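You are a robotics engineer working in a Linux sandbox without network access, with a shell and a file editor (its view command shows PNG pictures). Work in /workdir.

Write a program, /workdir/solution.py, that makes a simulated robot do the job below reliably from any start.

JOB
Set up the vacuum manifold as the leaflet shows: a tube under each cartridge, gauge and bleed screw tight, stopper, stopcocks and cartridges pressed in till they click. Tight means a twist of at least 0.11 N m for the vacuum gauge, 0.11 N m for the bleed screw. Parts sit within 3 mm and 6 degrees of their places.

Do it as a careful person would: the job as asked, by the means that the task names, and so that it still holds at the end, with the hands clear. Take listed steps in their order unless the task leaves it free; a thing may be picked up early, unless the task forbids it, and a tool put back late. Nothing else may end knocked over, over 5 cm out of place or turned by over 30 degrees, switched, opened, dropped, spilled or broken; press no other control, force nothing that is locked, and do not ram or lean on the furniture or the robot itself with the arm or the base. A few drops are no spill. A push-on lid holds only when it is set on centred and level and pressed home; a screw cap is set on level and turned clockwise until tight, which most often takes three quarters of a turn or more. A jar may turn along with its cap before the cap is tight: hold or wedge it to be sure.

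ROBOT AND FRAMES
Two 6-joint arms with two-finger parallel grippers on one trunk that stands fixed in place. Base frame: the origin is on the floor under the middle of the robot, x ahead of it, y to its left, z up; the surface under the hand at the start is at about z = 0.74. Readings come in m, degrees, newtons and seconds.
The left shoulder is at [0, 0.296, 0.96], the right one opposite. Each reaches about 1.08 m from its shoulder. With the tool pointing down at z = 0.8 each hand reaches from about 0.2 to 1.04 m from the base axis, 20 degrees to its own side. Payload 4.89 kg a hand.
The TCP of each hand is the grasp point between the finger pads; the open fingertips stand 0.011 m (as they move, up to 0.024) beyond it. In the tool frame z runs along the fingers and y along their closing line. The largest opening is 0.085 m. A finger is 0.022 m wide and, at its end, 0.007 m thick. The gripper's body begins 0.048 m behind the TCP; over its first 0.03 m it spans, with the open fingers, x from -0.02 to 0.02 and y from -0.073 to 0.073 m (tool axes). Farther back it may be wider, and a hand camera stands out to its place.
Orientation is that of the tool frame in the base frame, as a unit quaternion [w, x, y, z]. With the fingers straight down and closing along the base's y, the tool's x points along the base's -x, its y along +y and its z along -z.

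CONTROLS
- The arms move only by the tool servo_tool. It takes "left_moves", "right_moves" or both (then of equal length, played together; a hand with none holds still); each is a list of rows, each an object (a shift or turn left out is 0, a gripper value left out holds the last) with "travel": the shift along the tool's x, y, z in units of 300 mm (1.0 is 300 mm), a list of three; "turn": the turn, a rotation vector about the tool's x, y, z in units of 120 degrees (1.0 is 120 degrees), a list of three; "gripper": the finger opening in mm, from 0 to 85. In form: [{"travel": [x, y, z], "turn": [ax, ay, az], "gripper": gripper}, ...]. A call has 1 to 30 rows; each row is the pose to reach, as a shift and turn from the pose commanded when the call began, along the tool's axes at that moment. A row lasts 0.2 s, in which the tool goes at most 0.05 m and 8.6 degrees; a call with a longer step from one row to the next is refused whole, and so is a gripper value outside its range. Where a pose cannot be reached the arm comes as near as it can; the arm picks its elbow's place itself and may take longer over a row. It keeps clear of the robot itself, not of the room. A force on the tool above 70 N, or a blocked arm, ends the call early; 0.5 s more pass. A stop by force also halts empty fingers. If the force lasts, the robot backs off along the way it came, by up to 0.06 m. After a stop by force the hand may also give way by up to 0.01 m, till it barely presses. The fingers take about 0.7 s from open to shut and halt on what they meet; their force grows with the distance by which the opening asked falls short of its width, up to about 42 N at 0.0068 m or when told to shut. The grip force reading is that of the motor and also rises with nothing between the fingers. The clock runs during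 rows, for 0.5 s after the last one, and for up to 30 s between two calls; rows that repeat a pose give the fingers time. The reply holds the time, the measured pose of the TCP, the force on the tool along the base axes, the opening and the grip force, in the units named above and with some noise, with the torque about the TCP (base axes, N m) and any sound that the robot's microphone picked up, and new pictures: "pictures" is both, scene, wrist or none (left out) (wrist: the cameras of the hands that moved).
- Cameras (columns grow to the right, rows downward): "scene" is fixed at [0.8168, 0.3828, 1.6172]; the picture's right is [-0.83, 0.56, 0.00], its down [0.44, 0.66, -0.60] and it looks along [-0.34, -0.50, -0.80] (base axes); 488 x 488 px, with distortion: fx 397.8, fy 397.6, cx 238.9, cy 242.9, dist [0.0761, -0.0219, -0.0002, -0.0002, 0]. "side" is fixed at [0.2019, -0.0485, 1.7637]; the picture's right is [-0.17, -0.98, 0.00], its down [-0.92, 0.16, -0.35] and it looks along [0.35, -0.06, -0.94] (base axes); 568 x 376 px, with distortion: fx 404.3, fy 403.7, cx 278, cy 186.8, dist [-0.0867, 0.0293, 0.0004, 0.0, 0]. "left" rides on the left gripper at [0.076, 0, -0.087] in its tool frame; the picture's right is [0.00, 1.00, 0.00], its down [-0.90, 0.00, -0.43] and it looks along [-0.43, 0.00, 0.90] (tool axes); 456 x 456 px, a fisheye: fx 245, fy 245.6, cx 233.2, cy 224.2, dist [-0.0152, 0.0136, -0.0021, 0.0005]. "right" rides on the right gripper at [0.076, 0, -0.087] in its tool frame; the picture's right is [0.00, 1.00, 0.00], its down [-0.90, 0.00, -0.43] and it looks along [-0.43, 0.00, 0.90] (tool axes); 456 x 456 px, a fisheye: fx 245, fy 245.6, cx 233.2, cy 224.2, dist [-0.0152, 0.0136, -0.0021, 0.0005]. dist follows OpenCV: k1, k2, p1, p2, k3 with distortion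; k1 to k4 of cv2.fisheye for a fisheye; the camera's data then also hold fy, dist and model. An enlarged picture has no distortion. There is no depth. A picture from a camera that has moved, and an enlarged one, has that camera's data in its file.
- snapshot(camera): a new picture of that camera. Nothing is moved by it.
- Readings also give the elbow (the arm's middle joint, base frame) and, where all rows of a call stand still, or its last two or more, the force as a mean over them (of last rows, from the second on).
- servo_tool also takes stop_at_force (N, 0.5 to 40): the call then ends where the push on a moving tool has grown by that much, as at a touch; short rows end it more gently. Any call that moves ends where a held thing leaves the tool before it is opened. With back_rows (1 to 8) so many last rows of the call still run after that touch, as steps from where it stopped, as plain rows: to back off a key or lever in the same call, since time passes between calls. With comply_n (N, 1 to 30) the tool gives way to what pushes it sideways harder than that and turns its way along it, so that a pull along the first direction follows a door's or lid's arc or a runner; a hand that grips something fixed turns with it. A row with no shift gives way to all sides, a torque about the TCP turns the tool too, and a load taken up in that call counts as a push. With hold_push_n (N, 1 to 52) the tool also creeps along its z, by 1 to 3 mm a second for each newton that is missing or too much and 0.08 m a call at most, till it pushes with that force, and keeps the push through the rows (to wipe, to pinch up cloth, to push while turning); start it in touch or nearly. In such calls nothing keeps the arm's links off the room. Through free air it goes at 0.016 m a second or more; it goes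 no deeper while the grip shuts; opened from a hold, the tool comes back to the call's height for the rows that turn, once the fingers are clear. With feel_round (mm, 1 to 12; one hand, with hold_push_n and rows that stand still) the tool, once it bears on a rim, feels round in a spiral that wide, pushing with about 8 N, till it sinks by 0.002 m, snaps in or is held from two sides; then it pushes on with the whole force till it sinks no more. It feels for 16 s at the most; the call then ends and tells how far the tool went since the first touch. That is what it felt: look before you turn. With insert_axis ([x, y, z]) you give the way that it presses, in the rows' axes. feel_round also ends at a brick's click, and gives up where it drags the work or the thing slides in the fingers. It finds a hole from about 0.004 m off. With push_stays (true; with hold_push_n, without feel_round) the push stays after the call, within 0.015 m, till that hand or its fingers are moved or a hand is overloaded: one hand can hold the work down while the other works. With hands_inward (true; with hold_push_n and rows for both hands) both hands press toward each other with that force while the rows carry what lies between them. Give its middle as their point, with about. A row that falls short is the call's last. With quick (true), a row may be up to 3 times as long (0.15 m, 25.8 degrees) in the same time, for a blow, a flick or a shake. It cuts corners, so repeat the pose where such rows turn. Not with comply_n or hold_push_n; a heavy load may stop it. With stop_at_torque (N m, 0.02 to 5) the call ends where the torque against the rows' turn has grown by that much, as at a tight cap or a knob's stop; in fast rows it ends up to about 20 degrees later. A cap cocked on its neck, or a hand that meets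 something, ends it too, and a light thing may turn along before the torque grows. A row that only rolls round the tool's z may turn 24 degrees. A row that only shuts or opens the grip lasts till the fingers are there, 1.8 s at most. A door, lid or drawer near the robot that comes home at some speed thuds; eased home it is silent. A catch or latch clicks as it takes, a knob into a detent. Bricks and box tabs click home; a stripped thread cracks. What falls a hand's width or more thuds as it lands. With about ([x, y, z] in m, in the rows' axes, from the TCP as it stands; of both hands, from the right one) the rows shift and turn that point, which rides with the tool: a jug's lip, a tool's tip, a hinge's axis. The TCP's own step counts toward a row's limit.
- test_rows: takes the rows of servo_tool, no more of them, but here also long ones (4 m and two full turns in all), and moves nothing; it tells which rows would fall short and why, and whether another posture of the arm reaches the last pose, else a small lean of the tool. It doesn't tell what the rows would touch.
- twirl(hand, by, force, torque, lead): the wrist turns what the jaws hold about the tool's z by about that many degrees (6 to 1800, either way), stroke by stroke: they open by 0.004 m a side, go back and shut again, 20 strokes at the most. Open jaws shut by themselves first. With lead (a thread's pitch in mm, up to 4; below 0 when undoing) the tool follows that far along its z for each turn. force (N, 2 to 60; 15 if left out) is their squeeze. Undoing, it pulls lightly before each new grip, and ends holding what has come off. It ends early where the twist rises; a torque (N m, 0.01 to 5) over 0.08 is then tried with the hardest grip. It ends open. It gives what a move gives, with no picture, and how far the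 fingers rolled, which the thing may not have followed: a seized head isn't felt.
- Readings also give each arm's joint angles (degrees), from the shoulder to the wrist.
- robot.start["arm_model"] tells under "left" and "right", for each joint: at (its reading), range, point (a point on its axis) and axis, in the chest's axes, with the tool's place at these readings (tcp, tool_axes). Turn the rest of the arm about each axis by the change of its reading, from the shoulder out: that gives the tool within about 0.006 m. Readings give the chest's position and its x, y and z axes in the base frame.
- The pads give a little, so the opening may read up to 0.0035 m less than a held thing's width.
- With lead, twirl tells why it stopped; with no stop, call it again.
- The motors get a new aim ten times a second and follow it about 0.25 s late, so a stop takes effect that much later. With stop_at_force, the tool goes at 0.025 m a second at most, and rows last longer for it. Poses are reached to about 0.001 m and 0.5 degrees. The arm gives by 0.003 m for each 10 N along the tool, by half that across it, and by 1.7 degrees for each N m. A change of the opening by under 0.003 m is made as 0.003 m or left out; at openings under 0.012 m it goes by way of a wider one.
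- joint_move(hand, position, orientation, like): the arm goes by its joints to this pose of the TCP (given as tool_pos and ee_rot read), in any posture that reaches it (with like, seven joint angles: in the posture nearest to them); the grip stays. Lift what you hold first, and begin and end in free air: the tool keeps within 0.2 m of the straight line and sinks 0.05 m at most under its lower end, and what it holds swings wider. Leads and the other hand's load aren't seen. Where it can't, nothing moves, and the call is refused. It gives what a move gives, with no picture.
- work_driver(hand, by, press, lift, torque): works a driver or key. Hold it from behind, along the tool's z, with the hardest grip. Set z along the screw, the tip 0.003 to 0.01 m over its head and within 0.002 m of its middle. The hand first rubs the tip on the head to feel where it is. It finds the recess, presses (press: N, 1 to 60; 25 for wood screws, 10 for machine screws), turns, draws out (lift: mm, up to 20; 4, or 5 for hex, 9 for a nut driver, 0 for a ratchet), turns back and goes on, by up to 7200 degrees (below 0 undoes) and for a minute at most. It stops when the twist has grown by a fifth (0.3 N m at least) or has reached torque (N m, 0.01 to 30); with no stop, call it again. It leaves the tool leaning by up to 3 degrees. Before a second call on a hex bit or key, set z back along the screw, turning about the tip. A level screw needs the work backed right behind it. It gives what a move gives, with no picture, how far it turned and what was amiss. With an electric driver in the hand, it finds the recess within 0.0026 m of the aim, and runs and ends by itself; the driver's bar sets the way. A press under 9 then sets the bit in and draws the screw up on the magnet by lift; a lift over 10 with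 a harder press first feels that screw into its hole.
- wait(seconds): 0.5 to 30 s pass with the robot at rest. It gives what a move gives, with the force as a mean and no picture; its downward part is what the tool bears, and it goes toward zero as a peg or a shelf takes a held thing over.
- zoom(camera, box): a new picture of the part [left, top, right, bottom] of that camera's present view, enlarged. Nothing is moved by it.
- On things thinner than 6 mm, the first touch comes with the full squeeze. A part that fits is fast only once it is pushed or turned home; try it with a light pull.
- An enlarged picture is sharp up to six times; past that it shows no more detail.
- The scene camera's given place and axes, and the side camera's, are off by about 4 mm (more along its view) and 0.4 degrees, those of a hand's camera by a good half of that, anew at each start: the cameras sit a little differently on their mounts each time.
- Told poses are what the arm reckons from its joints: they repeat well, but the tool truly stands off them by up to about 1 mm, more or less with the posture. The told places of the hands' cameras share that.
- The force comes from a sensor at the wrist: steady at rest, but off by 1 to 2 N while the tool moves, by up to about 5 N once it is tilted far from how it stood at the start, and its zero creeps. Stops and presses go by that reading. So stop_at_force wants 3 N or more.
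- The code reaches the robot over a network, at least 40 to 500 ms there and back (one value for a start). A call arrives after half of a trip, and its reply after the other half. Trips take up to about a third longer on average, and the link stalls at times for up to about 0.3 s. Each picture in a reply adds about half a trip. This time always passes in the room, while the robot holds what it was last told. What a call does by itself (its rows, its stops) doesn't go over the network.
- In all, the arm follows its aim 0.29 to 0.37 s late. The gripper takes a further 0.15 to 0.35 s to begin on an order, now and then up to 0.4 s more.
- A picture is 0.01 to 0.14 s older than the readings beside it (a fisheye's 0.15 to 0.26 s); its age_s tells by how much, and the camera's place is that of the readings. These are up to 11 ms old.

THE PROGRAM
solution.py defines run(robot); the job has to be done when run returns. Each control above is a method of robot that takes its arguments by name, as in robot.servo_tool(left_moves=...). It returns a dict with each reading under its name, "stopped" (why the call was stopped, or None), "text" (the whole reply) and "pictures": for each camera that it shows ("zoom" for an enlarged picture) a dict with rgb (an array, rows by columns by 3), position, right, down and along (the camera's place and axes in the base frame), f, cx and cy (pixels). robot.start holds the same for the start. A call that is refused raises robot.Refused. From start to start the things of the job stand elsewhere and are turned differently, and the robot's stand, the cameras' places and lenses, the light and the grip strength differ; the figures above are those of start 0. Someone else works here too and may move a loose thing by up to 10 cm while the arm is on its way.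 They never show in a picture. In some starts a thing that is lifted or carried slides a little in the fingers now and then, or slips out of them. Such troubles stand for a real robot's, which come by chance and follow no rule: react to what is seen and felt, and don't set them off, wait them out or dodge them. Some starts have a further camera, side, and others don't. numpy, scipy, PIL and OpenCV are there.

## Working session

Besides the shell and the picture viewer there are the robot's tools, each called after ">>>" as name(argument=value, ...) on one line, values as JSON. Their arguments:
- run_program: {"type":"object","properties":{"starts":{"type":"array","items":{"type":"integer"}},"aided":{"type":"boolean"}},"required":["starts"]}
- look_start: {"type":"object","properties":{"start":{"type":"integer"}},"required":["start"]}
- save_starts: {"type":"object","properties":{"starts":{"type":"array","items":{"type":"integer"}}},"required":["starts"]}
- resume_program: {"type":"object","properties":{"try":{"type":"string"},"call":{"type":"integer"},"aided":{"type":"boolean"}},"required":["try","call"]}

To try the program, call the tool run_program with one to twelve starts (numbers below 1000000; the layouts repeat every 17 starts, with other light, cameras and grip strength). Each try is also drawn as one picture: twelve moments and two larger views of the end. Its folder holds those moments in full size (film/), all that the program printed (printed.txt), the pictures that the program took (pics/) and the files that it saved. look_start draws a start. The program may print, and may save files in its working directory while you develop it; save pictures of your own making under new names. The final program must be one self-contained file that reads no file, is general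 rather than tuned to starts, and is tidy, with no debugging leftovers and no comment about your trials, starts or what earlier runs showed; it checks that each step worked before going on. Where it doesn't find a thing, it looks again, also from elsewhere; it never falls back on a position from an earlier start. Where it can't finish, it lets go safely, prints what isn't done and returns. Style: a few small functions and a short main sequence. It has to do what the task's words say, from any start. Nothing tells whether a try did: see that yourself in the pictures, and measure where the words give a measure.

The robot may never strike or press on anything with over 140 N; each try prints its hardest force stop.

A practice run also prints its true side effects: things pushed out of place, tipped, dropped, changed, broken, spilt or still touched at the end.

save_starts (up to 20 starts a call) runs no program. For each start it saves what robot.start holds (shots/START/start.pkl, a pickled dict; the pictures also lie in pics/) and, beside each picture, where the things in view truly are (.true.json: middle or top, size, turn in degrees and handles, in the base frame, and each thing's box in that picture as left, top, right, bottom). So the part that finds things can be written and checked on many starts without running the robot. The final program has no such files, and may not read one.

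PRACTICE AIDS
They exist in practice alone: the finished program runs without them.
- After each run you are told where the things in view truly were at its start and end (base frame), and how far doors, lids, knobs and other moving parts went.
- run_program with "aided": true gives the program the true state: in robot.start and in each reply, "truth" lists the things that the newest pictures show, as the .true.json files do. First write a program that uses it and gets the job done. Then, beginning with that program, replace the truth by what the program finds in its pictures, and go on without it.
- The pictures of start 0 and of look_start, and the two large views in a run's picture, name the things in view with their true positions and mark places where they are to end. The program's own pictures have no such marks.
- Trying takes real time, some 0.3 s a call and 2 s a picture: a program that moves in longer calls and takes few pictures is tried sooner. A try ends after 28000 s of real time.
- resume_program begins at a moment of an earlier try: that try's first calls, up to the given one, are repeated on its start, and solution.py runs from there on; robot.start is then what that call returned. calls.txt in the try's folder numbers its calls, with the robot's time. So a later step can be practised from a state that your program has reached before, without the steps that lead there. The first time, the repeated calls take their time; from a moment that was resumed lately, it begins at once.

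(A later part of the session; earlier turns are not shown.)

```bash
cd /workdir && cat src/z_main.py src/h_work.py
```

```text
# ---------------------------------------------------------------- the job

STEPS = [(RACK, lay_in), *((tube, set_in) for tube in TUBES), (LID, lay_in), *((screw, screw_in) for screw in SCREWS),
         *((part, click_in) for part in (STOPPER, *STOPCOCKS, *CARTRIDGES))]
ATTEMPTS = 14


def get_bearings(bench):
    for _ in range(3):
        try:
            calibrate(bench)
            return find_everything(bench)
        except Trouble as trouble:
            print(f"first look: {trouble}")
            note('TROUBLE', trouble)  # DEV
    raise Trouble("the kit was not found")


def do_step(bench, thing, fasten):
    if thing in bench.seated: return  # DEV
    checkpoint(bench, thing)  # DEV
    for _ in range(ATTEMPTS):
        try:
            install(bench, thing, fasten)
        except Trouble as trouble:
            print(f"{thing.name}: {trouble}")
            note('TROUBLE', trouble)  # DEV
        if thing in bench.seated:
            return
    if thing in FITTINGS and not any(hand.thing for hand in bench.hands): return  # DEV
    raise Trouble(f"the {thing.name} could not be put in")


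def withdraw(bench, hand):
    """Lays down what a hand still holds and takes it away."""
    try:
        if hand.thing:
            set_down(bench, hand)
        bench.park(hand)
    except Trouble as trouble:
        print(trouble)


def run(robot):
    bench = Bench(robot)
    try:
        get_bearings(bench)
        for thing, fasten in STEPS:
            do_step(bench, thing, fasten)
    except Trouble as trouble:
        print("Stopped:", trouble)
    for hand in bench.hands:
        withdraw(bench, hand)
    print("Not done:", ", ".join(thing.name for thing, _ in STEPS if thing not in bench.seated) or "nothing")
# ---------------------------------------------------------------- measuring from close by

def glance(hand, thing, frame):
    width = thing.length + 50 if isinstance(thing, Part) else 150
    return [hand.look(spot(frame, *point), width) for point in thing.glances]


def look_twice(hand, thing, frame, solids):
    """Pictures of a thing from where the hand is and, for a small part, from beside that too."""
    views = glance(hand, thing, frame)
    for aside in ((0, 50), (0, -50), (0, 30), (0, -30), (-40, 0), (30, 0)) if isinstance(thing, Part) else ():
        second = hand.aim @ shift(*aside, -15)
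        if hand.arm_fits(second, solids) and gripper_room(second, hand.gap, solids) > 8:
            hand.line(second)
            return views + glance(hand, thing, frame)
    return views


def along_row(frame):
    """A large thing's pose and those one hole further either way, in which it looks much the same."""
    return [frame @ shift(x) for x in (0, -28, 28)]


def guesses(view, thing, frame):
    """Yields lists of poses to fit a loose thing from, the likely ones first; each has a slack and a bonus."""
    if isinstance(thing, Fixture):
        yield [(guess, UPRIGHT, 0.05) for guess in along_row(frame)] + [(frame, ANY_WAY, 0)] * bool(tilt_of(frame) > 0.1)
    elif thing in TUBES and tilt_of(frame) < 10:
        yield [(frame, (3, 3, 1, 1, 1, 0), 0)]
    else:
        lowest = lowest_of(thing, frame)
        _, fresh = sight_part(view, thing, view.on_level(view.project(middle_of(thing, frame)), lowest)[0])
        fresh = frame if fresh is None else fresh
        yield [(guess, *leeway) for guess in (frame, fresh) for leeway in ((ANY_WAY, 0), (UPRIGHT, 0.03))]
        pixel, level = view.project(middle_of(thing, fresh)), TABLE if lowest < TABLE + 8 else lowest
        resting = [spin @ shift(*-thing.middle) for spin, at_rest in attitudes(thing) if at_rest]
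        yield [(shift(z=STEM[2]) @ frame, ANY_WAY, 0)] + [
            (shift(*view.on_level(pixel, level - lowest_of(thing, rest))[0]) @ rest, RESTING, 0)
            for rest in resting]


def credit(views, thing, frame, score, hiders):
    """The score of a fit, lessened where it puts a tube on something coloured, or a fitting out of sight or into the table."""
    if thing in TUBES:
        axis = apply(frame, np.outer(range(5, 75, 5), Z))[None]
        return score * (1 - np.mean([view.sample(sum(view.paints[hue] for hue in HUES), axis) for view in views]))
    if thing not in FITTINGS:
        return score
    seen = np.concatenate([view.sees(apply(frame, thing.edges(view, frame)[:, :3]), hiders) for view in views])
    return score * min(1, seen.mean() / 0.7) - 0.04 * max(0, TABLE - 1.2 - lowest_of(thing, frame))


def measure(bench, hand, thing):
    """Measures a loose thing from close by. If it is not there, it is forgotten."""
    views = look_twice(hand, thing, bench.at[thing], bench.solids())
    hiders = bench.hiders(other for other in (PLATE, STAND, RACK, LID) if isinstance(thing, Part))
    fits = []
    for tries in guesses(views[0], thing, bench.at[thing]):
        for guess, slack, bonus in tries:
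            frame, score = fit(views, thing, guess, slack, hiders=hiders, axes=shift(*middle_of(thing, guess)))
            fits.append((frame, credit(views, thing, frame, score, hiders), bonus))
        frame, score, _ = max(fits, key=lambda item: item[1] + item[2])
        if score > thing.sure + 0.07:
            break
    note('measure', thing.name, float(score), len(fits), brief(frame), 'was', brief(bench.at[thing]))  # DEV
    show(views, thing, frame)  # DEV
    if score < thing.sure:
        bench.forget(thing, max(0.05, 0.3 - 0.6 * score))
        raise Trouble(f"the {thing.name} is not where it was")
    bench.at[thing] = frame


def fit_held(views, hand, slack, hiders=(), lead=0.07):
    """Fits what a hand holds, which may have slid, spun or swung about the pads. Gives the score.

    The slack counts along the closing line, across that and along the thing's z. A pose beyond
    the slack needs a score that is better by the lead.
    """
    thing, frame = hand.thing, hand.tool @ hand.held
    pivot = spot(hand.tool, z=fingertip(hand.gap) - 8)
    if isinstance(thing, Part):
        pivot = spot(frame, z=np.clip(spot(inv(frame), *pivot)[2], 4, thing.length - 4))
    axes = frame_along(frame[:3, 2], hand.tool[:3, 1], pivot)
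    fits = [fit(views, thing, frame, slack, (2.5, 1.5, 0.8, 0.5), hiders, axes)]
    for swing, slide, spin in itertools.product(range(-36, 37, 12), (0, -4, 4, -9), (0, -18, 18) if thing in STOPCOCKS else (0,)):
        moved = axes @ turn(X, swing) @ flat(0, 0, slide, spin)
        rival, score = fit(views, thing, moved @ inv(axes) @ frame, np.maximum(slack, (0, 0, 4, 12, 1, 1)), hiders=hiders, axes=moved)
        fits.append((rival, score - lead - 0.002 * angle_between(rival, frame)))
    best, score = max(fits, key=lambda item: item[1])
    note('held' if hand is views[0].hand else 'offered', thing.name, float(fits[0][1]), float(score), delta(axes, frame, best), 'gap', float(hand.gap))  # DEV
    show(views, thing, best)  # DEV
    if score > 0.33:
        hand.held = inv(hand.tool) @ best
        if tilt_of(inv(frame) @ best) > 9:
            raise Trouble(f"the {thing.name} has swung in the fingers")
    return score


def measure_carrier(bench, hand, carrier):
    """Measures the tank, rack or lid from where the hand is, and finds it anew if it has been moved."""
    frame, model = bench.at[carrier], TANK_NEAR if carrier is TANK else carrier
    views = glance(hand, carrier, frame)
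    hiders = placed(hand.load, hand.tool) + bench.hiders(thing for thing in bench.seated if isinstance(thing, Part))

    def fitted(guess):
        return fit(views, model, guess, (9, 9, 0.7, 0, 0, 20), (6, 4, 2.5, 1.5, 0.8, 0.5), hiders)

    nearby = itertools.product((0, 3, -3), (0, 1, -1)) if carrier is TANK else [(0, 0)]
    frame, score = max((fitted(frame @ flat(0, y, 0, yaw)) for y, yaw in nearby), key=lambda item: item[1])
    rival = max(fitted(guess)[1] for guess in along_row(frame)[1:])
    note('carrier', carrier.name, float(score), brief(frame), delta(frame, bench.at[carrier], frame), 'rival', float(rival))  # DEV
    show(views, carrier, frame)  # DEV
    if score < max(model.sure, rival - 0.05):
        find_fixtures(bench, [LID if carrier is LID else TANK], frame[:3, 3], near=True)
        raise Trouble(f"the {carrier.name} is not where it was")
    bench.update(carrier, frame)


# ---------------------------------------------------------------- taking, passing and laying down

def approach(bench, hand, hover, grasp):
    """Takes a hand to where a grasp sets out. If it does not get there, the grasp counts as missed."""
    try:
        bench.go(hand, hover, grasp.opening + 10)
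    except Trouble:
        bench.misses.append(hover @ shift(z=HOVER))
        raise


def close_on(bench, hand, thing, frame, grasp):
    """Brings the open fingers round a thing and shuts them."""
    goal = frame @ grasp.pose
    hand.line(goal @ shift(z=-HOVER), gap=grasp.opening)
    hand.line(goal @ shift(z=-8), step=5, rest=0, stop_at_force=8)
    if apart(hand.tool, goal) < 11:
        hand.line(goal, step=2, stop_at_force=6)
    if apart(hand.tool, goal) < 2.5 and max(grasp.width - 4, 0.3) < hand.grip(0) < grasp.width + 2.5:
        hand.thing, hand.grasp, hand.held, hand.tries = thing, grasp, inv(hand.tool) @ frame, 0
        return
    bench.misses.append(goal)
    hand.grip(grasp.opening)
    hand.line(goal @ shift(z=-HOVER))
    raise Trouble(f"the fingers did not close on the {thing.name}")


def let_go(hand):
    hand.thing = None
    hand.grip(hand.grasp.opening)
    hand.line(hand.aim @ shift(z=-65), step=14)


def push(bench, part, hand, tool, move):
    """Shoves a part along the table with the shut fingertips, and finds it again."""
    bench.go(hand, tool @ shift(z=-HOVER), 0)
    if not hand.line(tool, step=3, stop_at_force=5)["stopped"]:
        hand.line(shift(*move * 1.1) @ tool, step=4, stop_at_force=7)
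    bench.lost[part] = shift(*(hand.tool - tool)[:2, 3]) @ bench.at.pop(part)
    hand.line(hand.aim @ shift(z=-HOVER), step=10)
    bench.misses.clear()
    find(bench, part)


def take(bench, thing):
    """Finds a thing, measures it from where the fingers set out and grips it. Gives the hand.

    If a part is hemmed in, a loose neighbour is taken in its stead; failing that, it is pushed free.
    """
    if thing not in bench.at or thing in FITTINGS and bench.misses_near(thing):
        find(bench, thing)
    looker = looked = None
    for count in range(8):
        hand, grasp = choose_grasp(bench, thing)
        hemmed_in = (not hand or bench.misses_near(thing) > 2) and looker and isinstance(thing, Part)
        if hemmed_in and (neighbour := choose_neighbour(bench, thing)):
            thing, looker = neighbour, None
        elif hemmed_in and (plan := choose_push(bench, thing)):
            push(bench, thing, *plan)
            looker = None
        elif not hand:
            looker = bench.face(middle_of(thing, bench.at[thing]), -Z, 170 if isinstance(thing, Part) else 230)
            if not looker:
                bench.forget(thing, 0.2)
                break
            looked = looker.tool
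            measure(bench, looker, thing)
        else:
            hover = bench.at[thing] @ grasp.pose @ shift(z=-HOVER)
            there = hand is looker and apart(hover, looked) < 15 and angle_between(hover, looked) < 20
            if not there:
                approach(bench, hand, hover, grasp)
            if there or hand is looker and count > 3:
                close_on(bench, hand, thing, bench.at[thing], grasp)
                del bench.at[thing]
                bench.in_stand = [tube for tube in bench.in_stand if tube is not thing]
                return hand
            measure(bench, hand, thing)
            looker, looked = hand, hover
    raise Trouble(f"no grasp reaches the {thing.name}")


def lift(hand):
    hand.line(shift(z=45 if hand.thing in TUBES else 14) @ hand.aim, step=6, rest=0)
    hand.line(hand.aim @ shift(z=-HOVER), step=15)


def hand_over(bench, giver):
    """Passes a part to the other hand, which takes it from its top end. Gives that hand."""
    part, taker = giver.thing, giver.other
    plan = meeting(bench, giver, part, giver.held, giver.grasp.width, 0.1)
    if not plan:
        set_down(bench, giver)
        raise Trouble(f"the {part.name} can't be passed as it is held")
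    grasp, frame = plan
    if apart(giver.tool @ giver.held, frame) > 3:
        bench.go(giver, frame @ inv(giver.held))
    taker.travel(frame @ grasp.pose @ shift(z=-max(HOVER, part.length - 15)), bench.solids(), grasp.opening + 10)
    fingers = placed(gripper(round(giver.gap)), giver.tool)
    views = look_twice(taker, part, frame, bench.solids() + fingers)
    if fit_held(views, giver, (3, 3, 3, 2.5, 0.8, 12 * bool(part.fin)), fingers) < part.sure - 0.08:
        raise Trouble(f"the {part.name} is not seen in the other hand")
    close_on(bench, taker, part, giver.tool @ giver.held, grasp)
    let_go(giver)
    return taker


def set_down(bench, hand):
    """Lays what the hand holds on a free part of the table, if it can be where both hands reach well."""
    thing, solids = hand.thing, bench.solids()
    now, points = hand.tool @ hand.held, skin(thing.solids)
    lying = isinstance(thing, Part) and abs(now[2, 2]) < 0.9
    axis = now[:3, 2] * (1, 1, 0) if lying else Z * (1 if isinstance(thing, Fixture) else now[2, 2])
    level = frame_along(axis, now[:3, 0]) @ shift(*-thing.middle)
    level = shift(z=TABLE - lowest_of(thing, level)) @ level
    places = [bench.at[PLATE][:3, 3] * (1, 1, 0) + (x, y, 0) for x in range(-250, 150, 40) for y in range(0, 500, 40)]
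    places.sort(key=lambda place: abs(place[1] + 40) + abs(place[0] - 470) / 2)
    for margin, place, yaw in itertools.product((45, 20, 8), places, (0, 45, -45, 90, -90, 135, -135)):
        frame = shift(*place) @ turn(Z, yaw) @ level
        goal = frame @ inv(hand.held)
        if (clearance(apply(frame, points), solids[1:]) > margin and hand.arm_fits(goal, solids)
                and gripper_room(goal, hand.grasp.opening, solids[1:]) > margin / 2):
            bench.go(hand, shift(z=40) @ goal)
            hand.line(shift(z=-3) @ goal, step=2, stop_at_force=4)
            bench.at[thing] = frame
            return let_go(hand)
    raise Trouble(f"there is no room to lay the {thing.name} down")


# ---------------------------------------------------------------- seating

PROBES = [(0, 0), (2, 0), (-2, 0), (0, 2), (0, -2), (2, 2), (-2, -2), (2, -2), (-2, 2)]


def carry_to_seat(bench, hand):
    """Carries a thing over its seat and measures both. Gives the tool's pose with the thing seated."""
    thing, carrier, up = hand.thing, hand.thing.seat.carrier, shift(z=hand.thing.seat.rise)
    goal = placement(bench, hand, thing, hand.held, hand.grasp.opening)
    if goal is None:
        set_down(bench, hand)
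        raise Trouble(f"the {thing.name} can't be seated as it is held")
    yaw = inv(bench.seat_of(thing)) @ goal @ hand.held
    if carrier is TANK:
        eye = spot(inv(bench.at[TANK]) @ up @ goal @ CAMERA)
        bench.go(hand, shift(*bench.at[TANK][:3, 1] * ((-76 if thing is RACK else -160) - eye[1]) + 15 * Z) @ up @ goal)
        measure_carrier(bench, hand, carrier)
        hand.line(up @ bench.seat_of(thing) @ yaw @ inv(hand.held))
    else:
        bench.go(hand, up @ goal)
        measure_carrier(bench, hand, carrier)
    slack = (0.3, 0.2 if isinstance(thing, Part) else 1, 3, 0.3, 0.5, 10 if thing in STOPCOCKS else 0.5)
    score = fit_held(glance(hand, thing, hand.tool @ hand.held), hand, slack, lead=0.2 if thing is STOPPER else 0.08)
    if isinstance(thing, Fixture) and score < thing.sure:
        set_down(bench, hand)
        raise Trouble(f"the {thing.name} hangs askew in the fingers")
    goal = bench.seat_of(thing) @ yaw @ inv(hand.held)
    hand.line(shift(z=-7) @ up @ goal)
    return goal


def nearest_seat(bench, thing, frame):
    seats = [bench.seat_of(thing) @ turn(Z, yaw) for yaw in thing.seat.yaws]
    seat = min(seats, key=lambda seat: angle_between(seat, frame))
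    return seat @ turn(Z, yaw_of(inv(seat) @ frame)) if thing.seat.yaws is ROUND else seat


def goal_in_place(bench, hand):
    """The tool's pose with its part seated if that already stands in its hole, else None."""
    frame = hand.tool @ hand.held
    seat = nearest_seat(bench, hand.thing, frame)
    aside, above = norm((frame - seat)[:2, 3]), (frame - seat)[2, 3]
    if isinstance(hand.thing, Part) and aside < 5 and abs(above) < (14 if hand.thing in SCREWS else 7) and tilt_of(frame) < 10:
        return shift(*(frame - seat)[:2, 3]) @ seat @ inv(hand.held)
    return None


def height_over(hand, goal):
    return hand.tool[2, 3] - goal[2, 3]


def touch(hand, goal, force=5):
    """Lowers what a hand holds toward the goal till it touches. Gives its height over the goal."""
    if height_over(hand, goal) > 30:
        hand.line(shift(z=8) @ goal, step=5, rest=0, stop_at_force=6)
    if height_over(hand, goal) < 30:
        hand.line(shift(z=-5) @ goal, step=1.5, stop_at_force=force)
    note('touch', hand.thing and hand.thing.name, float(height_over(hand, goal)))  # DEV
    return height_over(hand, goal)


def give_up(hand, goal):
    hand.line(shift(z=hand.thing.seat.rise - height_over(hand, goal)) @ hand.tool, step=8)
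    raise Trouble(f"the {hand.thing.name} caught on its way in")


def probe(bench, hand, goal, enters):
    """Tries whether a thing enters at the goal; where it meets a rim, it tries beside. Gives the goal as found."""
    axes = bench.at[hand.thing.seat.carrier][:3, :2]
    for count, aside in enumerate(PROBES):
        tried = shift(*axes @ aside) @ goal
        if count:
            over = shift(z=height_over(hand, goal) + 4) @ tried
            hand.servo([shift(z=4) @ hand.tool] * 3 + [over] * 3)
        if enters(hand, tried):
            return tried
    return give_up(hand, goal)


def drops_in(hand, goal):
    """Whether a thing goes down to the goal without levering the fingers apart."""
    return touch(hand, goal) < 4.5 and hand.gap < hand.grasp.width + 1.1


def sinks_in(hand, goal):
    """Whether a stem finds its hole at the goal, where it sinks under a push."""
    height = touch(hand, goal, 6)
    if height < 12:
        hand.press(18)
        note('pressed', hand.thing.name, 18, float(height_over(hand, goal)), "snap" in hand.heard)  # DEV
    return "snap" in hand.heard or height_over(hand, goal) < max(4, min(height - 1.5, 6.5))


def feel_in(hand, goal, enough):
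    """Lowers a stem or thread into the lid; if that stays over this height, it feels round. Gives its height."""
    if enough < touch(hand, goal) < 13:
        hand.press(10, feel_round=4)
        note('felt', hand.thing.name, float(height_over(hand, goal)), delta(goal, goal, hand.tool))  # DEV
    return height_over(hand, goal)


def nose_in(bench, hand, goal):
    """Feeds the rack through the tank's mouth: the far end first, swung from side to side till it is in."""
    near = spot(inv(hand.held))[0]
    side = np.sign(near)

    def dipped(height, back=0, swing=0):
        return (goal @ hand.held @ shift(near + side * back, 0, RIM - 9 + height) @ turn(Z, swing) @ turn(Y, -3.5 * side)
                @ shift(-near) @ inv(hand.held))

    hand.line(dipped(20, 3.5), rest=1)
    hand.servo([dipped(max(20 - 1.5 * row, 5), 3.5, 1.2 * np.sin(row * np.pi / 5)) for row in range(1, 31)])
    hand.line(dipped(5))
    goal = probe(bench, hand, dipped(-10), drops_in) @ inv(dipped(-10)) @ goal
    hand.line(shift(z=RIM - 32) @ goal, step=3, rest=1)
    return goal


def release(bench, hand, goal):
    bench.at[hand.thing] = goal @ hand.held
    let_go(hand)


def check_seated(bench, hand, thing):
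    """Looks how a thing sits after the hand has let it go."""
    views = glance(hand, thing, bench.at[thing])
    slack = (4, 4, 2, 2, 2, 4) if isinstance(thing, Fixture) else (1, 1, 1, 0.5, 0.5, 10)
    frame, score = fit(views, thing, bench.at[thing], slack)
    seat = nearest_seat(bench, thing, frame)
    note('seated', thing.name, float(score), delta(seat, seat, frame))  # DEV
    show(views, thing, frame)  # DEV
    bench.at[thing] = frame
    askew = angle_between(frame, seat) > 3 or thing is LID and tilt_of(frame) > 0.9
    if score < thing.sure - 0.1 or apart(frame, seat) > 7 or askew:
        raise Trouble(f"the {thing.name} does not sit right")


def set_in(bench, hand, goal):
    """Stands a tube in its hole."""
    release(bench, hand, probe(bench, hand, goal, drops_in))


def lay_in(bench, hand, goal):
    """Lays the rack into the tank or the lid onto it, and presses it down."""
    thing = hand.thing
    goal = probe(bench, hand, nose_in(bench, hand, goal) if thing is RACK else goal, drops_in)
    hand.press(20 if thing is LID else 8)
    release(bench, hand, goal)
    check_seated(bench, hand, thing)
    frame = bench.at[thing]
    bench.at[thing] = flat(*frame[:3, 3], yaw_of(frame) + 180 * (frame[:3, 0] @ bench.at[TANK][:3, 0] < 0))


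def screw_in(bench, hand, goal):
    """Sets a thread into its boss and turns it till it is tight."""
    part = hand.thing
    if feel_in(hand, goal, 7.8) > 11:
        give_up(hand, goal)
    bench.at[part], hand.thing = hand.tool @ hand.held, None
    if tilt_of(hand.tool) < 175:
        hand.grip(hand.grasp.opening)
        hand.line(upright_over(part, bench.at[part], hand.tool), step=5, stop_at_force=6)
    replies = (hand.call("twirl", hand=hand.name, by=1440, force=25, torque=TIGHT, lead=1.5) for _ in range(4))
    ending = next((reply["stopped"] for reply in replies if reply["stopped"]), "")
    note('twirled', part.name, ending[:50], float(height_over(hand, goal)))  # DEV
    let_go(hand)
    if "rose to the torque" not in ending:
        raise Trouble(f"the {part.name} is not tight")
    bench.at[part] = bench.seat_of(part)
    check_seated(bench, hand, part)


def press_top(hand, part, frame):
    """Presses a part that stands in its hole down with the shut fingertips."""
    home = frame_along(-Z, hand.tool[:3, 0], spot(frame, z=part.length + fingertip(0)))
    hand.line(shift(z=16) @ home, gap=0)
    height = touch(hand, home)
    if -4 < height < 8:
        hand.press(35)
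        height = height_over(hand, home)
    note('pressed top', part.name, float(height), "snap" in hand.heard)  # DEV
    hand.line(shift(z=50) @ home, step=10)
    if not -4 < height < 2:
        raise Trouble(f"the {part.name} did not click")


def click_in(bench, hand, goal):
    """Feeds a stem into its port and presses till it clicks: by the grip or, if that slides, on its top."""
    part, hand.heard = hand.thing, ""
    if part in CARTRIDGES:
        goal = probe(bench, hand, goal, sinks_in)
    elif feel_in(hand, goal, 4) > 5.5:
        give_up(hand, goal)
    for force in (18, 26):
        if "snap" not in hand.heard:
            hand.press(force)
            note('pressed', part.name, force, float(height_over(hand, goal)), "snap" in hand.heard)  # DEV
    release(bench, hand, goal)
    if "snap" not in hand.heard or "pop" in hand.heard:
        press_top(hand, part, bench.at[part])
    check_seated(bench, hand, part)


def install(bench, thing, fasten):
    """Gets one thing from wherever it is into its seat, or to where it can be taken better."""
    hand, goal = next((hand for hand in bench.hands if hand.thing), None), None
    if not hand:
        hand = take(bench, thing)
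        goal = goal_in_place(bench, hand) if hand.thing is thing else None
        if goal is None:
            lift(hand)
        else:
            hand.line(shift(z=height_over(hand, goal)) @ goal)
    hand.tries += 1
    if goal is None:
        if hand.thing is not thing or hand.grasp.use == "shift" or hand.tries > 3:
            set_down(bench, hand)
            return
        hand = hand_over(bench, hand) if hand.grasp.use == "pass" else hand
        goal = carry_to_seat(bench, hand)
    fasten(bench, hand, goal)
    bench.seated.append(thing)
    if isinstance(thing, Part):
        bench.at[thing] = bench.seat_of(thing)
```

```bash
cd /workdir && cat src/g_plan.py src/f_bench.py
```

```text
# ---------------------------------------------------------------- choosing grasps

HOVER = 45


@functools.cache
def grasps_across(part, low, high, width):
    """Grasps on a stretch of a part that come from its +x side, square or at a slant."""
    pad = np.array([(x, 0, z) for x in range(-11, 12) for z in range(-37, 1)])
    girth = max(section[0] for section in part.sections) + 1.5
    free_from = max(spot(grasp.pose, z=fingertip(grasp.width))[2] for grasp in part.tops) - 1
    grasps = []
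    for lean, depth in itertools.product(range(-90, 91, 15), (3, 4.5, 5.5, 7, 11, 15)):
        slant = turn(Y, lean - 90)
        across, _, along = apply(slant, pad).T
        sink = -depth - across.min()
        beside, on_axis = along[np.abs(across + sink) < girth], along[np.abs(across + sink + 2.2) < 0.7]
        for offset in np.linspace(high - beside.max(), low + 1 - beside.min(), 2 if lean or high - low < 10 else 5):
            contact = min(high, on_axis.max() + offset) - max(low, on_axis.min() + offset)
            if contact > 4.5:
                grasps.append(Grasp(shift(sink, 0, offset) @ slant @ shift(z=-fingertip(width)), width, width + 10,
                                    40 / contact + 30 / min(depth, 8) + 30 / width,
                                    "pass" if beside.max() + offset < free_from else "shift"))
    return grasps


def grasps_by_ends(part):
    return [Grasp(shift(-depth, aside, part.length / 2) @ turn(Y, -90) @ turn(Z, 90) @ shift(z=-fingertip(part.length)),
                  part.length, min(85, part.length + 11), 10 + abs(aside) + 30 / depth, "shift")
            for depth in (3, 5, 7) for aside in (0, -4, 4, -7.5, 7.5)]


def grasps_over_fin(part):
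    """Grasps across body and fin of a stopcock that rests on both."""
    square = [grasp for high in (22, 28, 31) for grasp in grasps_across(part, high - 15, high, 20)
              if grasp.pose[0, 2] < -0.99 and spot(grasp.pose, z=fingertip(20))[0] < -5]
    return [grasp._replace(pose=turn(Z, roll * side) @ shift(y=-3.4 * side) @ grasp.pose, cost=grasp.cost + 40)
            for side in (1, -1) for roll in (110, 118, 102) for grasp in square]


def all_grasps(thing, frame):
    """The grasps on a thing that come from above as it lies."""
    grasps = list(thing.tops)
    if isinstance(thing, Part):
        up = np.degrees(np.arctan2(frame[2, 1], frame[2, 0]))
        rolls = ROUND[::2] if abs(frame[2, 2]) > 0.7 else (0, -12, 12, -25, 25, -40, 40)
        sides = [grasp for hold in thing.holds for grasp in grasps_across(thing, *hold)] + grasps_by_ends(thing)
        sides = [grasp._replace(pose=spin @ grasp.pose) for spin in (turn(Z, up + roll) for roll in rolls) for grasp in sides]
        sides += grasps_over_fin(thing) if thing.fin else []
        grasps += [grasp._replace(pose=grasp.pose @ flip) for flip in (np.eye(4), turn(Z, 180)) for grasp in sides]
    return [grasp for grasp in grasps if frame[2, :3] @ grasp.pose[:3, 2] < -0.6]


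def grasp_room(thing, frame, grasp, solids):
    """The clearance of the fingers from other things as they come and shut; below 0 if they don't get there."""
    tool, own = frame @ grasp.pose, placed(thing.solids, frame)
    least = gripper_room(tool, grasp.opening, solids)
    if least < 0 or gripper_room(tool, grasp.width + 1, own) < 0.2:
        return -1
    for back in (0, 8, 18, 30):
        if gripper_room(tool @ shift(z=-back), grasp.opening, own) < 1:
            return -1
        least = min(least, gripper_room(tool @ shift(z=-back), grasp.opening, solids))
    return least


def upright_over(part, frame, tool):
    """The pose nearest to the tool's in which the fingers point straight down round a part's top."""
    return frame_along(-Z, tool[:3, 0], spot(frame @ part.tops[0].pose))


def placement(bench, hand, thing, held, opening):
    """The best pose of the tool with the thing in its seat, or None. The camera looks along the row."""
    seat, solids = bench.seat_of(thing), bench.solids(without=thing)
    toward = bench.at[thing.seat.carrier][:3, 0] * (-1 if thing is BLEED else 1)
    tools = [seat @ turn(Z, yaw) @ inv(held) for yaw in thing.seat.yaws]
    tools.sort(key=lambda tool: angle_between(tool, hand.park) + 400 * norm(tool[:3, 0] - toward))
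    for margin, tool in itertools.product((2.5, 0.5), tools):
        poses = [tool, shift(z=thing.seat.rise + 20) @ tool] + [upright_over(thing, seat, tool)] * (thing in SCREWS)
        if all(hand.arm_fits(step, solids) for step in poses) and gripper_room(tool, opening, solids) > margin:
            return tool
    return None


def meeting(bench, giver, part, held, width, margin=1):
    """A grasp for the other hand and a pose of the part at which that can take it over, or None."""
    taker, giving, solids = giver.other, inv(held), bench.solids(without=part)
    fingers = placed(gripper(round(width)) + gripper(round(width + 10))[:4], giving)
    toward, tank = bench.at[part.seat.carrier][:3, 0], bench.at[TANK][:3, 3]
    options = []
    for grasp in part.tops:
        seated = bench.seat_of(part) @ grasp.pose
        options.append((grasp.cost + 25 * abs(grasp.pose[:3, 1] @ giving[:3, 1])
                        - (10 * seated[:3, 0] @ toward if part.fin else 0), grasp))
    for _, grasp in sorted(options, key=lambda option: option[0]):
        if (min(gripper_room(grasp.pose, gap, fingers) for gap in (grasp.width, grasp.opening)) < margin
                or gripper_room(grasp.pose, grasp.width + 1, part.solids) < 0.2
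                or placement(bench, taker, part, inv(grasp.pose), grasp.opening) is None):
            continue
        facing = (giving[:3, 2] - grasp.pose[:3, 2]) * giver.chain.side
        upright = inv(frame_along(facing, giving[:3, 2] + grasp.pose[:3, 2], part.middle))
        for height, ahead, roll, swing in itertools.product(
                (100, 150, 220), (-170, -230), (0, 25, -25, 60, -60, 90, -90, 180), (0, 25, -25)):
            place = np.array([tank[0] + ahead, -40, TABLE + height])
            frame = shift(*place) @ turn(Z, swing) @ turn(Y, -roll) @ frame_along(Y, -Z) @ upright
            give, take = frame @ giving, frame @ grasp.pose
            ends = [(giver, give), (giver, give @ shift(z=-HOVER)), (taker, take), (taker, take @ shift(z=-2 * HOVER))]
            if (all(hand.chain.reaches(tool) for hand, tool in ends)
                    and all(hand.arm_fits(tool, solids) and gripper_room(tool, 40, solids) > 20 for hand, tool in ends)
                    and taker.arm_fits(take, giver.body(give))):
                return grasp, frame
    return None


def choose_grasp(bench, thing):
    """The hand and the grasp that suit a thing best as it lies, if any."""
    frame = bench.at[thing]
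    lowest = lowest_of(thing, frame)
    level = lowest if isinstance(thing, Part) and abs(lowest - TABLE) < 4 else TABLE
    solids = bench.solids(without=thing, level=level - 0.5)
    table, others = solids[:1], solids[1:]
    options = []
    for grasp in all_grasps(thing, frame):
        tool = frame @ grasp.pose
        if apply(tool, skin(gripper(round(grasp.width, 1))[:4]))[:, 2].min() > level + 0.8:
            missed = sum(apart(tool, miss) < 10 and angle_between(tool, miss) < 12 for miss in bench.misses)
            options += [(grasp.cost + effort(hand, tool) + 0.5 * (180 - tilt_of(tool)) + 30 * missed, hand, grasp)
                        for hand in bench.hands if hand.chain.reaches(tool)]
    options.sort(key=lambda option: option[0])
    near = {hand: solids + hand.other.body(hand.other.park) for hand in bench.hands}

    @functools.cache
    def room(index, opening):
        _, hand, grasp = options[index]
        tool, grasp = frame @ grasp.pose, grasp._replace(opening=opening)
        if not all(hand.arm_fits(tool @ shift(z=-back), near[hand]) for back in (0, HOVER)):
            return -1
        least = grasp_room(thing, frame, grasp, others) if gripper_room(tool, opening, table) > 1 else -1
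        hover = hand.chain.joints(tool @ shift(z=-HOVER))
        return least if least > 0 and hand.room_along([hover], bench.solids(), opening + 10) > 2 else -1

    for use, margin, narrower in (("seat", 2.5, 0), ("seat", 1, 0), ("pass", 2.5, 0), ("pass", 1.2, 0),
                                  ("shift", 2.5, 0), ("shift", 1.2, 0), ("shift", 1.2, 4.5)):
        for index, (_, hand, grasp) in enumerate(options):
            if use not in (grasp.use, "shift") or room(index, grasp.opening - narrower) < margin:
                continue
            if (use == "seat" and placement(bench, hand, thing, inv(grasp.pose), grasp.opening) is not None
                    or use == "pass" and meeting(bench, hand, thing, inv(grasp.pose), grasp.width) or use == "shift"):
                note('plan', thing.name, hand.name, use, 'w', grasp.width, 'less', narrower, 'room', float(room(index, grasp.opening - narrower)), brief(frame @ grasp.pose))  # DEV
                return hand, grasp._replace(use=use, opening=grasp.opening - narrower)
    return None, None


def choose_neighbour(bench, part):
    """A loose part right beside this one that can be taken away, if any."""
    points = apply(bench.at[part], skin(part.solids))
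    distances = {other: clearance(points, bench.hiders([other])) for other in FITTINGS
                 if other in bench.at and other is not part and other not in bench.seated}
    return next((other for other in sorted(distances, key=distances.get)
                 if distances[other] < 22 and bench.misses_near(other) <= 2 and choose_grasp(bench, other)[0]), None)


def freeing_moves(bench, part):
    """Moves along the table that take a part away from its neighbours, best first."""
    points = apply(bench.at[part], skin(part.solids))
    things = bench.solids(without=part)[1 + len(bench.room):]
    fixed = bench.fixed()

    def freedom(move):
        return min(clearance(points + move, things), 22) + clearance(points + move, bench.room, reach=150) / 5

    moves = []
    for angle, length in itertools.product(range(0, 360, 15), (25, 50, 80, 110)):
        move = spot(turn(Z, angle), length)
        swept = points + np.linspace(0, move, 12)[:, None]
        if clearance(swept, fixed) > max(min(clearance(points, fixed), 1) - 2, -6) and freedom(move) > freedom(0) + 5:
            brush = min(clearance(swept, things), 0)
            moves.append((freedom(move) + 2 * brush - length / 10, move * min(1, 50 / length)))
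    return [move for _, move in sorted(moves, key=lambda item: -item[0])]


def choose_push(bench, part):
    """A hand, its pose with the shut fingertips beside a part and a move that shoves that to a freer place, if any."""
    solids, fixed = bench.solids(without=part), bench.fixed()
    middle, points = middle_of(part, bench.at[part]), apply(bench.at[part], skin(part.solids))
    pokes = from_above((0, 0, 0), 0, 0) + from_above((0, 0, 0), 0, 0, leans=(20, 40), aside=11)
    tips = apply(np.array([poke.pose for poke in pokes]), skin(gripper(0)[:2]))
    for depth, move in itertools.product((3, -3.5), freeing_moves(bench, part)):
        way = unit(move)
        behind = ((middle - points) @ way)[np.abs((middle - points) @ np.cross(Z, way)) < 12].max()
        options = []
        for poke, tip in zip(pokes, tips):
            tip = tip[tip[:, 2] < 14]
            tool = shift(*middle - depth * Z - way * (behind + (tip @ way).max() + 2.5)) @ poke.pose
            options += [(poke.cost + effort(hand, tool) + 30 * abs(tool[:3, 0] @ way), hand, tool) for hand in bench.hands]
        for _, hand, tool in sorted(options, key=lambda option: option[0]):
            steps = [tool @ shift(z=-HOVER)] + [shift(*move * share) @ tool for share in (0, 0.33, 0.67, 1.1)]
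            if (all(map(hand.chain.reaches, steps)) and gripper_room(tool, 0, solids) > 1.2
                    and all(hand.arm_fits(step, solids) and gripper_room(step, 0, fixed) > 1.2 for step in steps)):
                note('push', part.name, hand.name, brief(tool), move)  # DEV
                return hand, tool, move
    return None
# ---------------------------------------------------------------- the bench


class Bench:
    """The two hands and what is known of the things round them.

    at holds the poses of the things that are found and not in a hand, lost the last poses of those
    that are missing. doubts are places where a part seemed to be but was not, and misses are the
    tool's poses in grasps that failed.
    """

    def __init__(self, robot):
        self.at, self.lost, self.seated, self.doubts, self.misses = {}, {}, [], [], []
        self.in_stand = list(TUBES)
        self.room = [box((200, 1500), (-900, 900), (0, 950))]
        self.hands = left, right = Hand(robot, "left", self.lost), Hand(robot, "right", self.lost)
        left.other, right.other = right, left

    def solids(self, without=None, level=TABLE):
        things = [placed(thing.solids, frame) for thing, frame in self.at.items() if thing is not without]
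        return [box((100, 1500), (-900, 1500), (0, level)), *self.room, *itertools.chain(*things)]

    def hiders(self, things):
        return [solid for thing in things if thing in self.at for solid in placed(thing.opaque, self.at[thing])]

    def fixed(self):
        """The solids that are not to be pushed."""
        return self.room + self.hiders(thing for thing in self.at if thing not in FITTINGS)

    def seat_of(self, thing):
        return self.at[thing.seat.carrier] @ thing.seat.pose

    def update(self, thing, frame):
        """Notes a thing's pose. What is assembled moves as one, and the stand carries its tubes."""
        group = [TANK, *self.seated]
        if thing in group and thing in self.at:
            change = frame @ inv(self.at[thing])
            self.at.update({member: change @ self.at[member] for member in group})
        if thing is STAND:
            self.at.update({tube: frame @ shift(x, 0, 4) for tube, x in zip(self.in_stand[::-1], TUBE_SEATS[::-1])})
        self.at[thing] = frame

    def forget(self, thing, doubt):
        self.lost[thing] = self.at.pop(thing)
        self.doubts.append((thing, middle_of(thing, self.lost[thing]), doubt))

    def misses_near(self, thing):
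        return sum(norm(miss[:3, 3] - middle_of(thing, self.at[thing])) < 60 for miss in self.misses)

    def park(self, hand):
        if apart(hand.tool, hand.park) > 5:
            hand.travel(hand.park, self.solids())

    def go(self, hand, goal, gap=None):
        """Takes a hand to the goal, with the other one out of the way."""
        self.park(hand.other)
        hand.travel(goal, self.solids(), gap)

    def face(self, point, direction, distance):
        """Takes a hand's camera to where it sees a point from about this direction. Gives that hand, if any."""
        options = []
        for hand, spin, lean in itertools.product(self.hands, range(-150, 181, 30), (0, 0.25, 0.55)):
            along = unit(np.add(direction, lean * unit((point - hand.chain.base) * (1, 1, 0))))
            tool = (frame_along(along, -X, point) @ turn(Z, spin) @ shift(z=-distance) @ turn(Y, 4)
                    @ shift(*-CAMERA[:3, 3]))
            options.append((effort(hand, tool) + 120 * lean + 200 * bool(hand.thing), hand, tool))
        near = {hand: self.solids() + hand.other.body(hand.other.park) for hand in self.hands}
        for _, hand, tool in sorted(options, key=lambda option: option[0]):
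            if hand.arm_fits(tool, near[hand]) and hand.room_along([hand.chain.joints(tool)], near[hand], 85) > 20:
                self.go(hand, tool, None if hand.thing else 85)
                return hand
        return None

    def survey(self, focus, near=False):
        """Yields pictures of the table: from above, nearest to the focus first, then from the sides."""
        middle = self.at[PLATE][:3, 3] if PLATE in self.at else np.array([730, -330, TABLE])
        rows = (-90, 110, 310, 500) if PLATE in self.at else (0, 200)
        shots = [(focus, -Z, 300, 370)] * near
        for columns, direction in (((-150, 100), -Z), ((-300, -30, 230), (0.2, 0.3, -1)), ((-150, 100), (0.4, -0.3, -1))):
            places = sorted((middle + (x, y, 0) for x in columns for y in rows), key=lambda place: norm(place - focus))
            shots += [(place, direction, 400, 470) for place in places]
        for place, direction, distance, width in shots:
            hand = self.face(place, direction, distance)
            if hand:
                yield hand.look(place, width)


def effort(hand, tool):
    """A cost for how far a pose is from the hand's present one and from its own side."""
    return 0.15 * angle_between(hand.tool, tool) + 0.03 * apart(hand.tool, tool) + 0.05 * apart(hand.park, tool)


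def below(point):
    return np.array([point[0], point[1], TABLE])


def calibrate(bench):
    """Finds how each camera sits on its mount from the look of its own finger pads."""
    for hand in bench.hands:
        hand.travel(hand.park, bench.solids(), gap=50)
        hand.stay(3)
        view = hand.look(spot(hand.tool, z=5), 80)
        view.hand_solids = []
        frame, score = max((fit([view], Pads(), hand.tool @ shift(*guess), (9, 9, 9, 0, 0, 0), (4, 3, 2, 1.2, 0.8, 0.5, 0.4))
                            for guess in itertools.product((0, -4, 4), (0, -4, 4), (0, -6, 6))), key=lambda item: item[1])
        if score > 0.45:
            hand.eye = spot(inv(frame), *view.eye)
        note('mount', hand.eye, float(score))  # DEV


def find_fixtures(bench, wanted, focus, near=False):
    """Looks over the table until all these large things are found."""
    wanted = list(wanted)
    for count, view in enumerate(bench.survey(focus, near)):
        for fixture in list(wanted):
            model = tube_stand(len(bench.in_stand)) if fixture is STAND else fixture
            score, frame = sight_fixture(view, model, bench.at[fixture][2, 3] if fixture in bench.seated else TABLE)
            if score < model.sure + 0.15 and fixture in bench.lost and count < 5:
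                score, frame = max((score, frame), sight_fallen(view, model, bench.lost[fixture]), key=lambda s: s[0])
            note('sight', fixture.name, float(score), frame is not None and brief(frame))  # DEV
            if score > model.sure:
                wanted.remove(fixture)
                bench.update(fixture, frame)
        if not wanted:
            return
    raise Trouble(f"the {wanted[0].name} was not found")


def leads(bench, view, parts):
    """Yields which part a patch in a picture may be, with a picture of it and a point that it rests near."""
    fixed = [thing for thing in bench.at if thing not in parts]
    ground = [box((0, 2000), (-2000, 2000), (0, TABLE)), *bench.room, *bench.hiders(fixed)]
    known = bench.hiders(thing for thing in fixed if isinstance(thing, Part))
    known += [solid for fixture, marks in LOOKALIKES.items() if fixture in bench.at for solid in placed(marks, bench.at[fixture])]

    def likely(point, height):
        return not (WORKTOP.distance(point - bench.at[PLATE][:3, 3]) > 0 or clearance([point], known) < 3
                    or clearance([point], bench.room) < 3 and point[2] > TABLE + height
                    or view.covered(point[None], view.hand_solids)[0])

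    for paint in (*HUES, "white"):
        suspects = [part for part in parts if paint in part.paints and (paint != "white" or part in (GAUGE, *TUBES))]
        for point in blobs(view, paint, ground) if suspects else ():
            yield from ((part, view, point) for part in suspects if likely(point, 40 if paint in HUES else 12))
    if STOPPER in parts:
        for point in [point for point in dark_spots(view, ground, known) if likely(point, 12)][:4]:
            yield STOPPER, view.hand.look(point, 70), point


def sightings(bench, view, parts):
    """The small parts that a picture seems to show, each as score, part and pose."""
    found, taken = [], []
    for part, picture, point in leads(bench, view, parts):
        score, frame = sight_part(picture, part, point)
        if score > 0:
            score -= sum(doubt for other, place, doubt in bench.doubts
                         if other is part and norm(middle_of(part, frame) - place) < 12)
            found.append((score - 0.25 * (1 + unit(point - view.eye)[2]), part, frame))
    for score, part, frame in sorted(found, key=lambda item: -item[0]):
        if clearance([middle_of(part, frame)], taken) > 5:
            taken += placed(part.solids, frame)
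            note('  sight', part.name, float(score), brief(frame))  # DEV
            yield score, part, frame


def find_parts(bench, wanted, focus, near=False):
    """Looks over the table until these small parts are surely found, or for a while if the first one is."""
    held = [hand.thing for hand in bench.hands]
    parts = [part for part in dict.fromkeys([*wanted, *FITTINGS]) if part not in bench.seated + held]
    best = {part: 0.66 if part in bench.at else 0.52 for part in parts}
    for count, view in enumerate(bench.survey(focus, near), 1):
        sought = [part for part in parts if part is not STOPPER or part in wanted and best[part] <= 0.66]
        for score, part, frame in list(sightings(bench, view, sought)):
            if score > best[part]:
                best[part], bench.at[part] = score, frame
        if all(best[part] >= 0.66 for part in wanted) or count >= 6 and wanted[0] in bench.at:
            return
    raise Trouble(f"the {wanted[0].name} was not found")


def find(bench, thing):
    """Finds a thing that is missing. A part that fell right over a hole is looked for in that first."""
    last = bench.at.get(thing, bench.lost.get(thing, bench.at[PLATE]))
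    if isinstance(thing, Fixture):
        return find_fixtures(bench, [thing], below(middle_of(thing, last)), near=True)
    if thing in bench.in_stand and sum(other is thing for other, _, _ in bench.doubts) < 3:
        return find_fixtures(bench, [STAND], bench.at[STAND][:3, 3], near=True)
    holes = [bench.seat_of(thing)] + [bench.at[STAND] @ shift(x, 0, 4) for x in TUBE_SEATS if thing in TUBES]
    for hole in holes:
        if norm((last - hole)[:2, 3]) < 10 and last[2, 3] > hole[2, 3] + 1:
            bench.at[thing] = pose(last[:3, :3], hole[:3, 3])
            return None
    return find_parts(bench, [thing], below(middle_of(thing, last)), near=last is not bench.at[PLATE])


def find_everything(bench):
    find_fixtures(bench, [PLATE], np.array([830, -400, TABLE]))
    bench.room = surroundings(bench.at[PLATE])
    find_fixtures(bench, [PLATE], bench.at[PLATE][:3, 3], near=True)
    plate = bench.at[PLATE]
    bench.room = surroundings(plate)
    find_fixtures(bench, [TANK, RACK, LID, STAND], plate[:3, 3] + (0, 330, 0))
    find_fixtures(bench, [STAND], bench.at[STAND][:3, 3], near=True)
    find_parts(bench, FITTINGS, plate[:3, 3])
```

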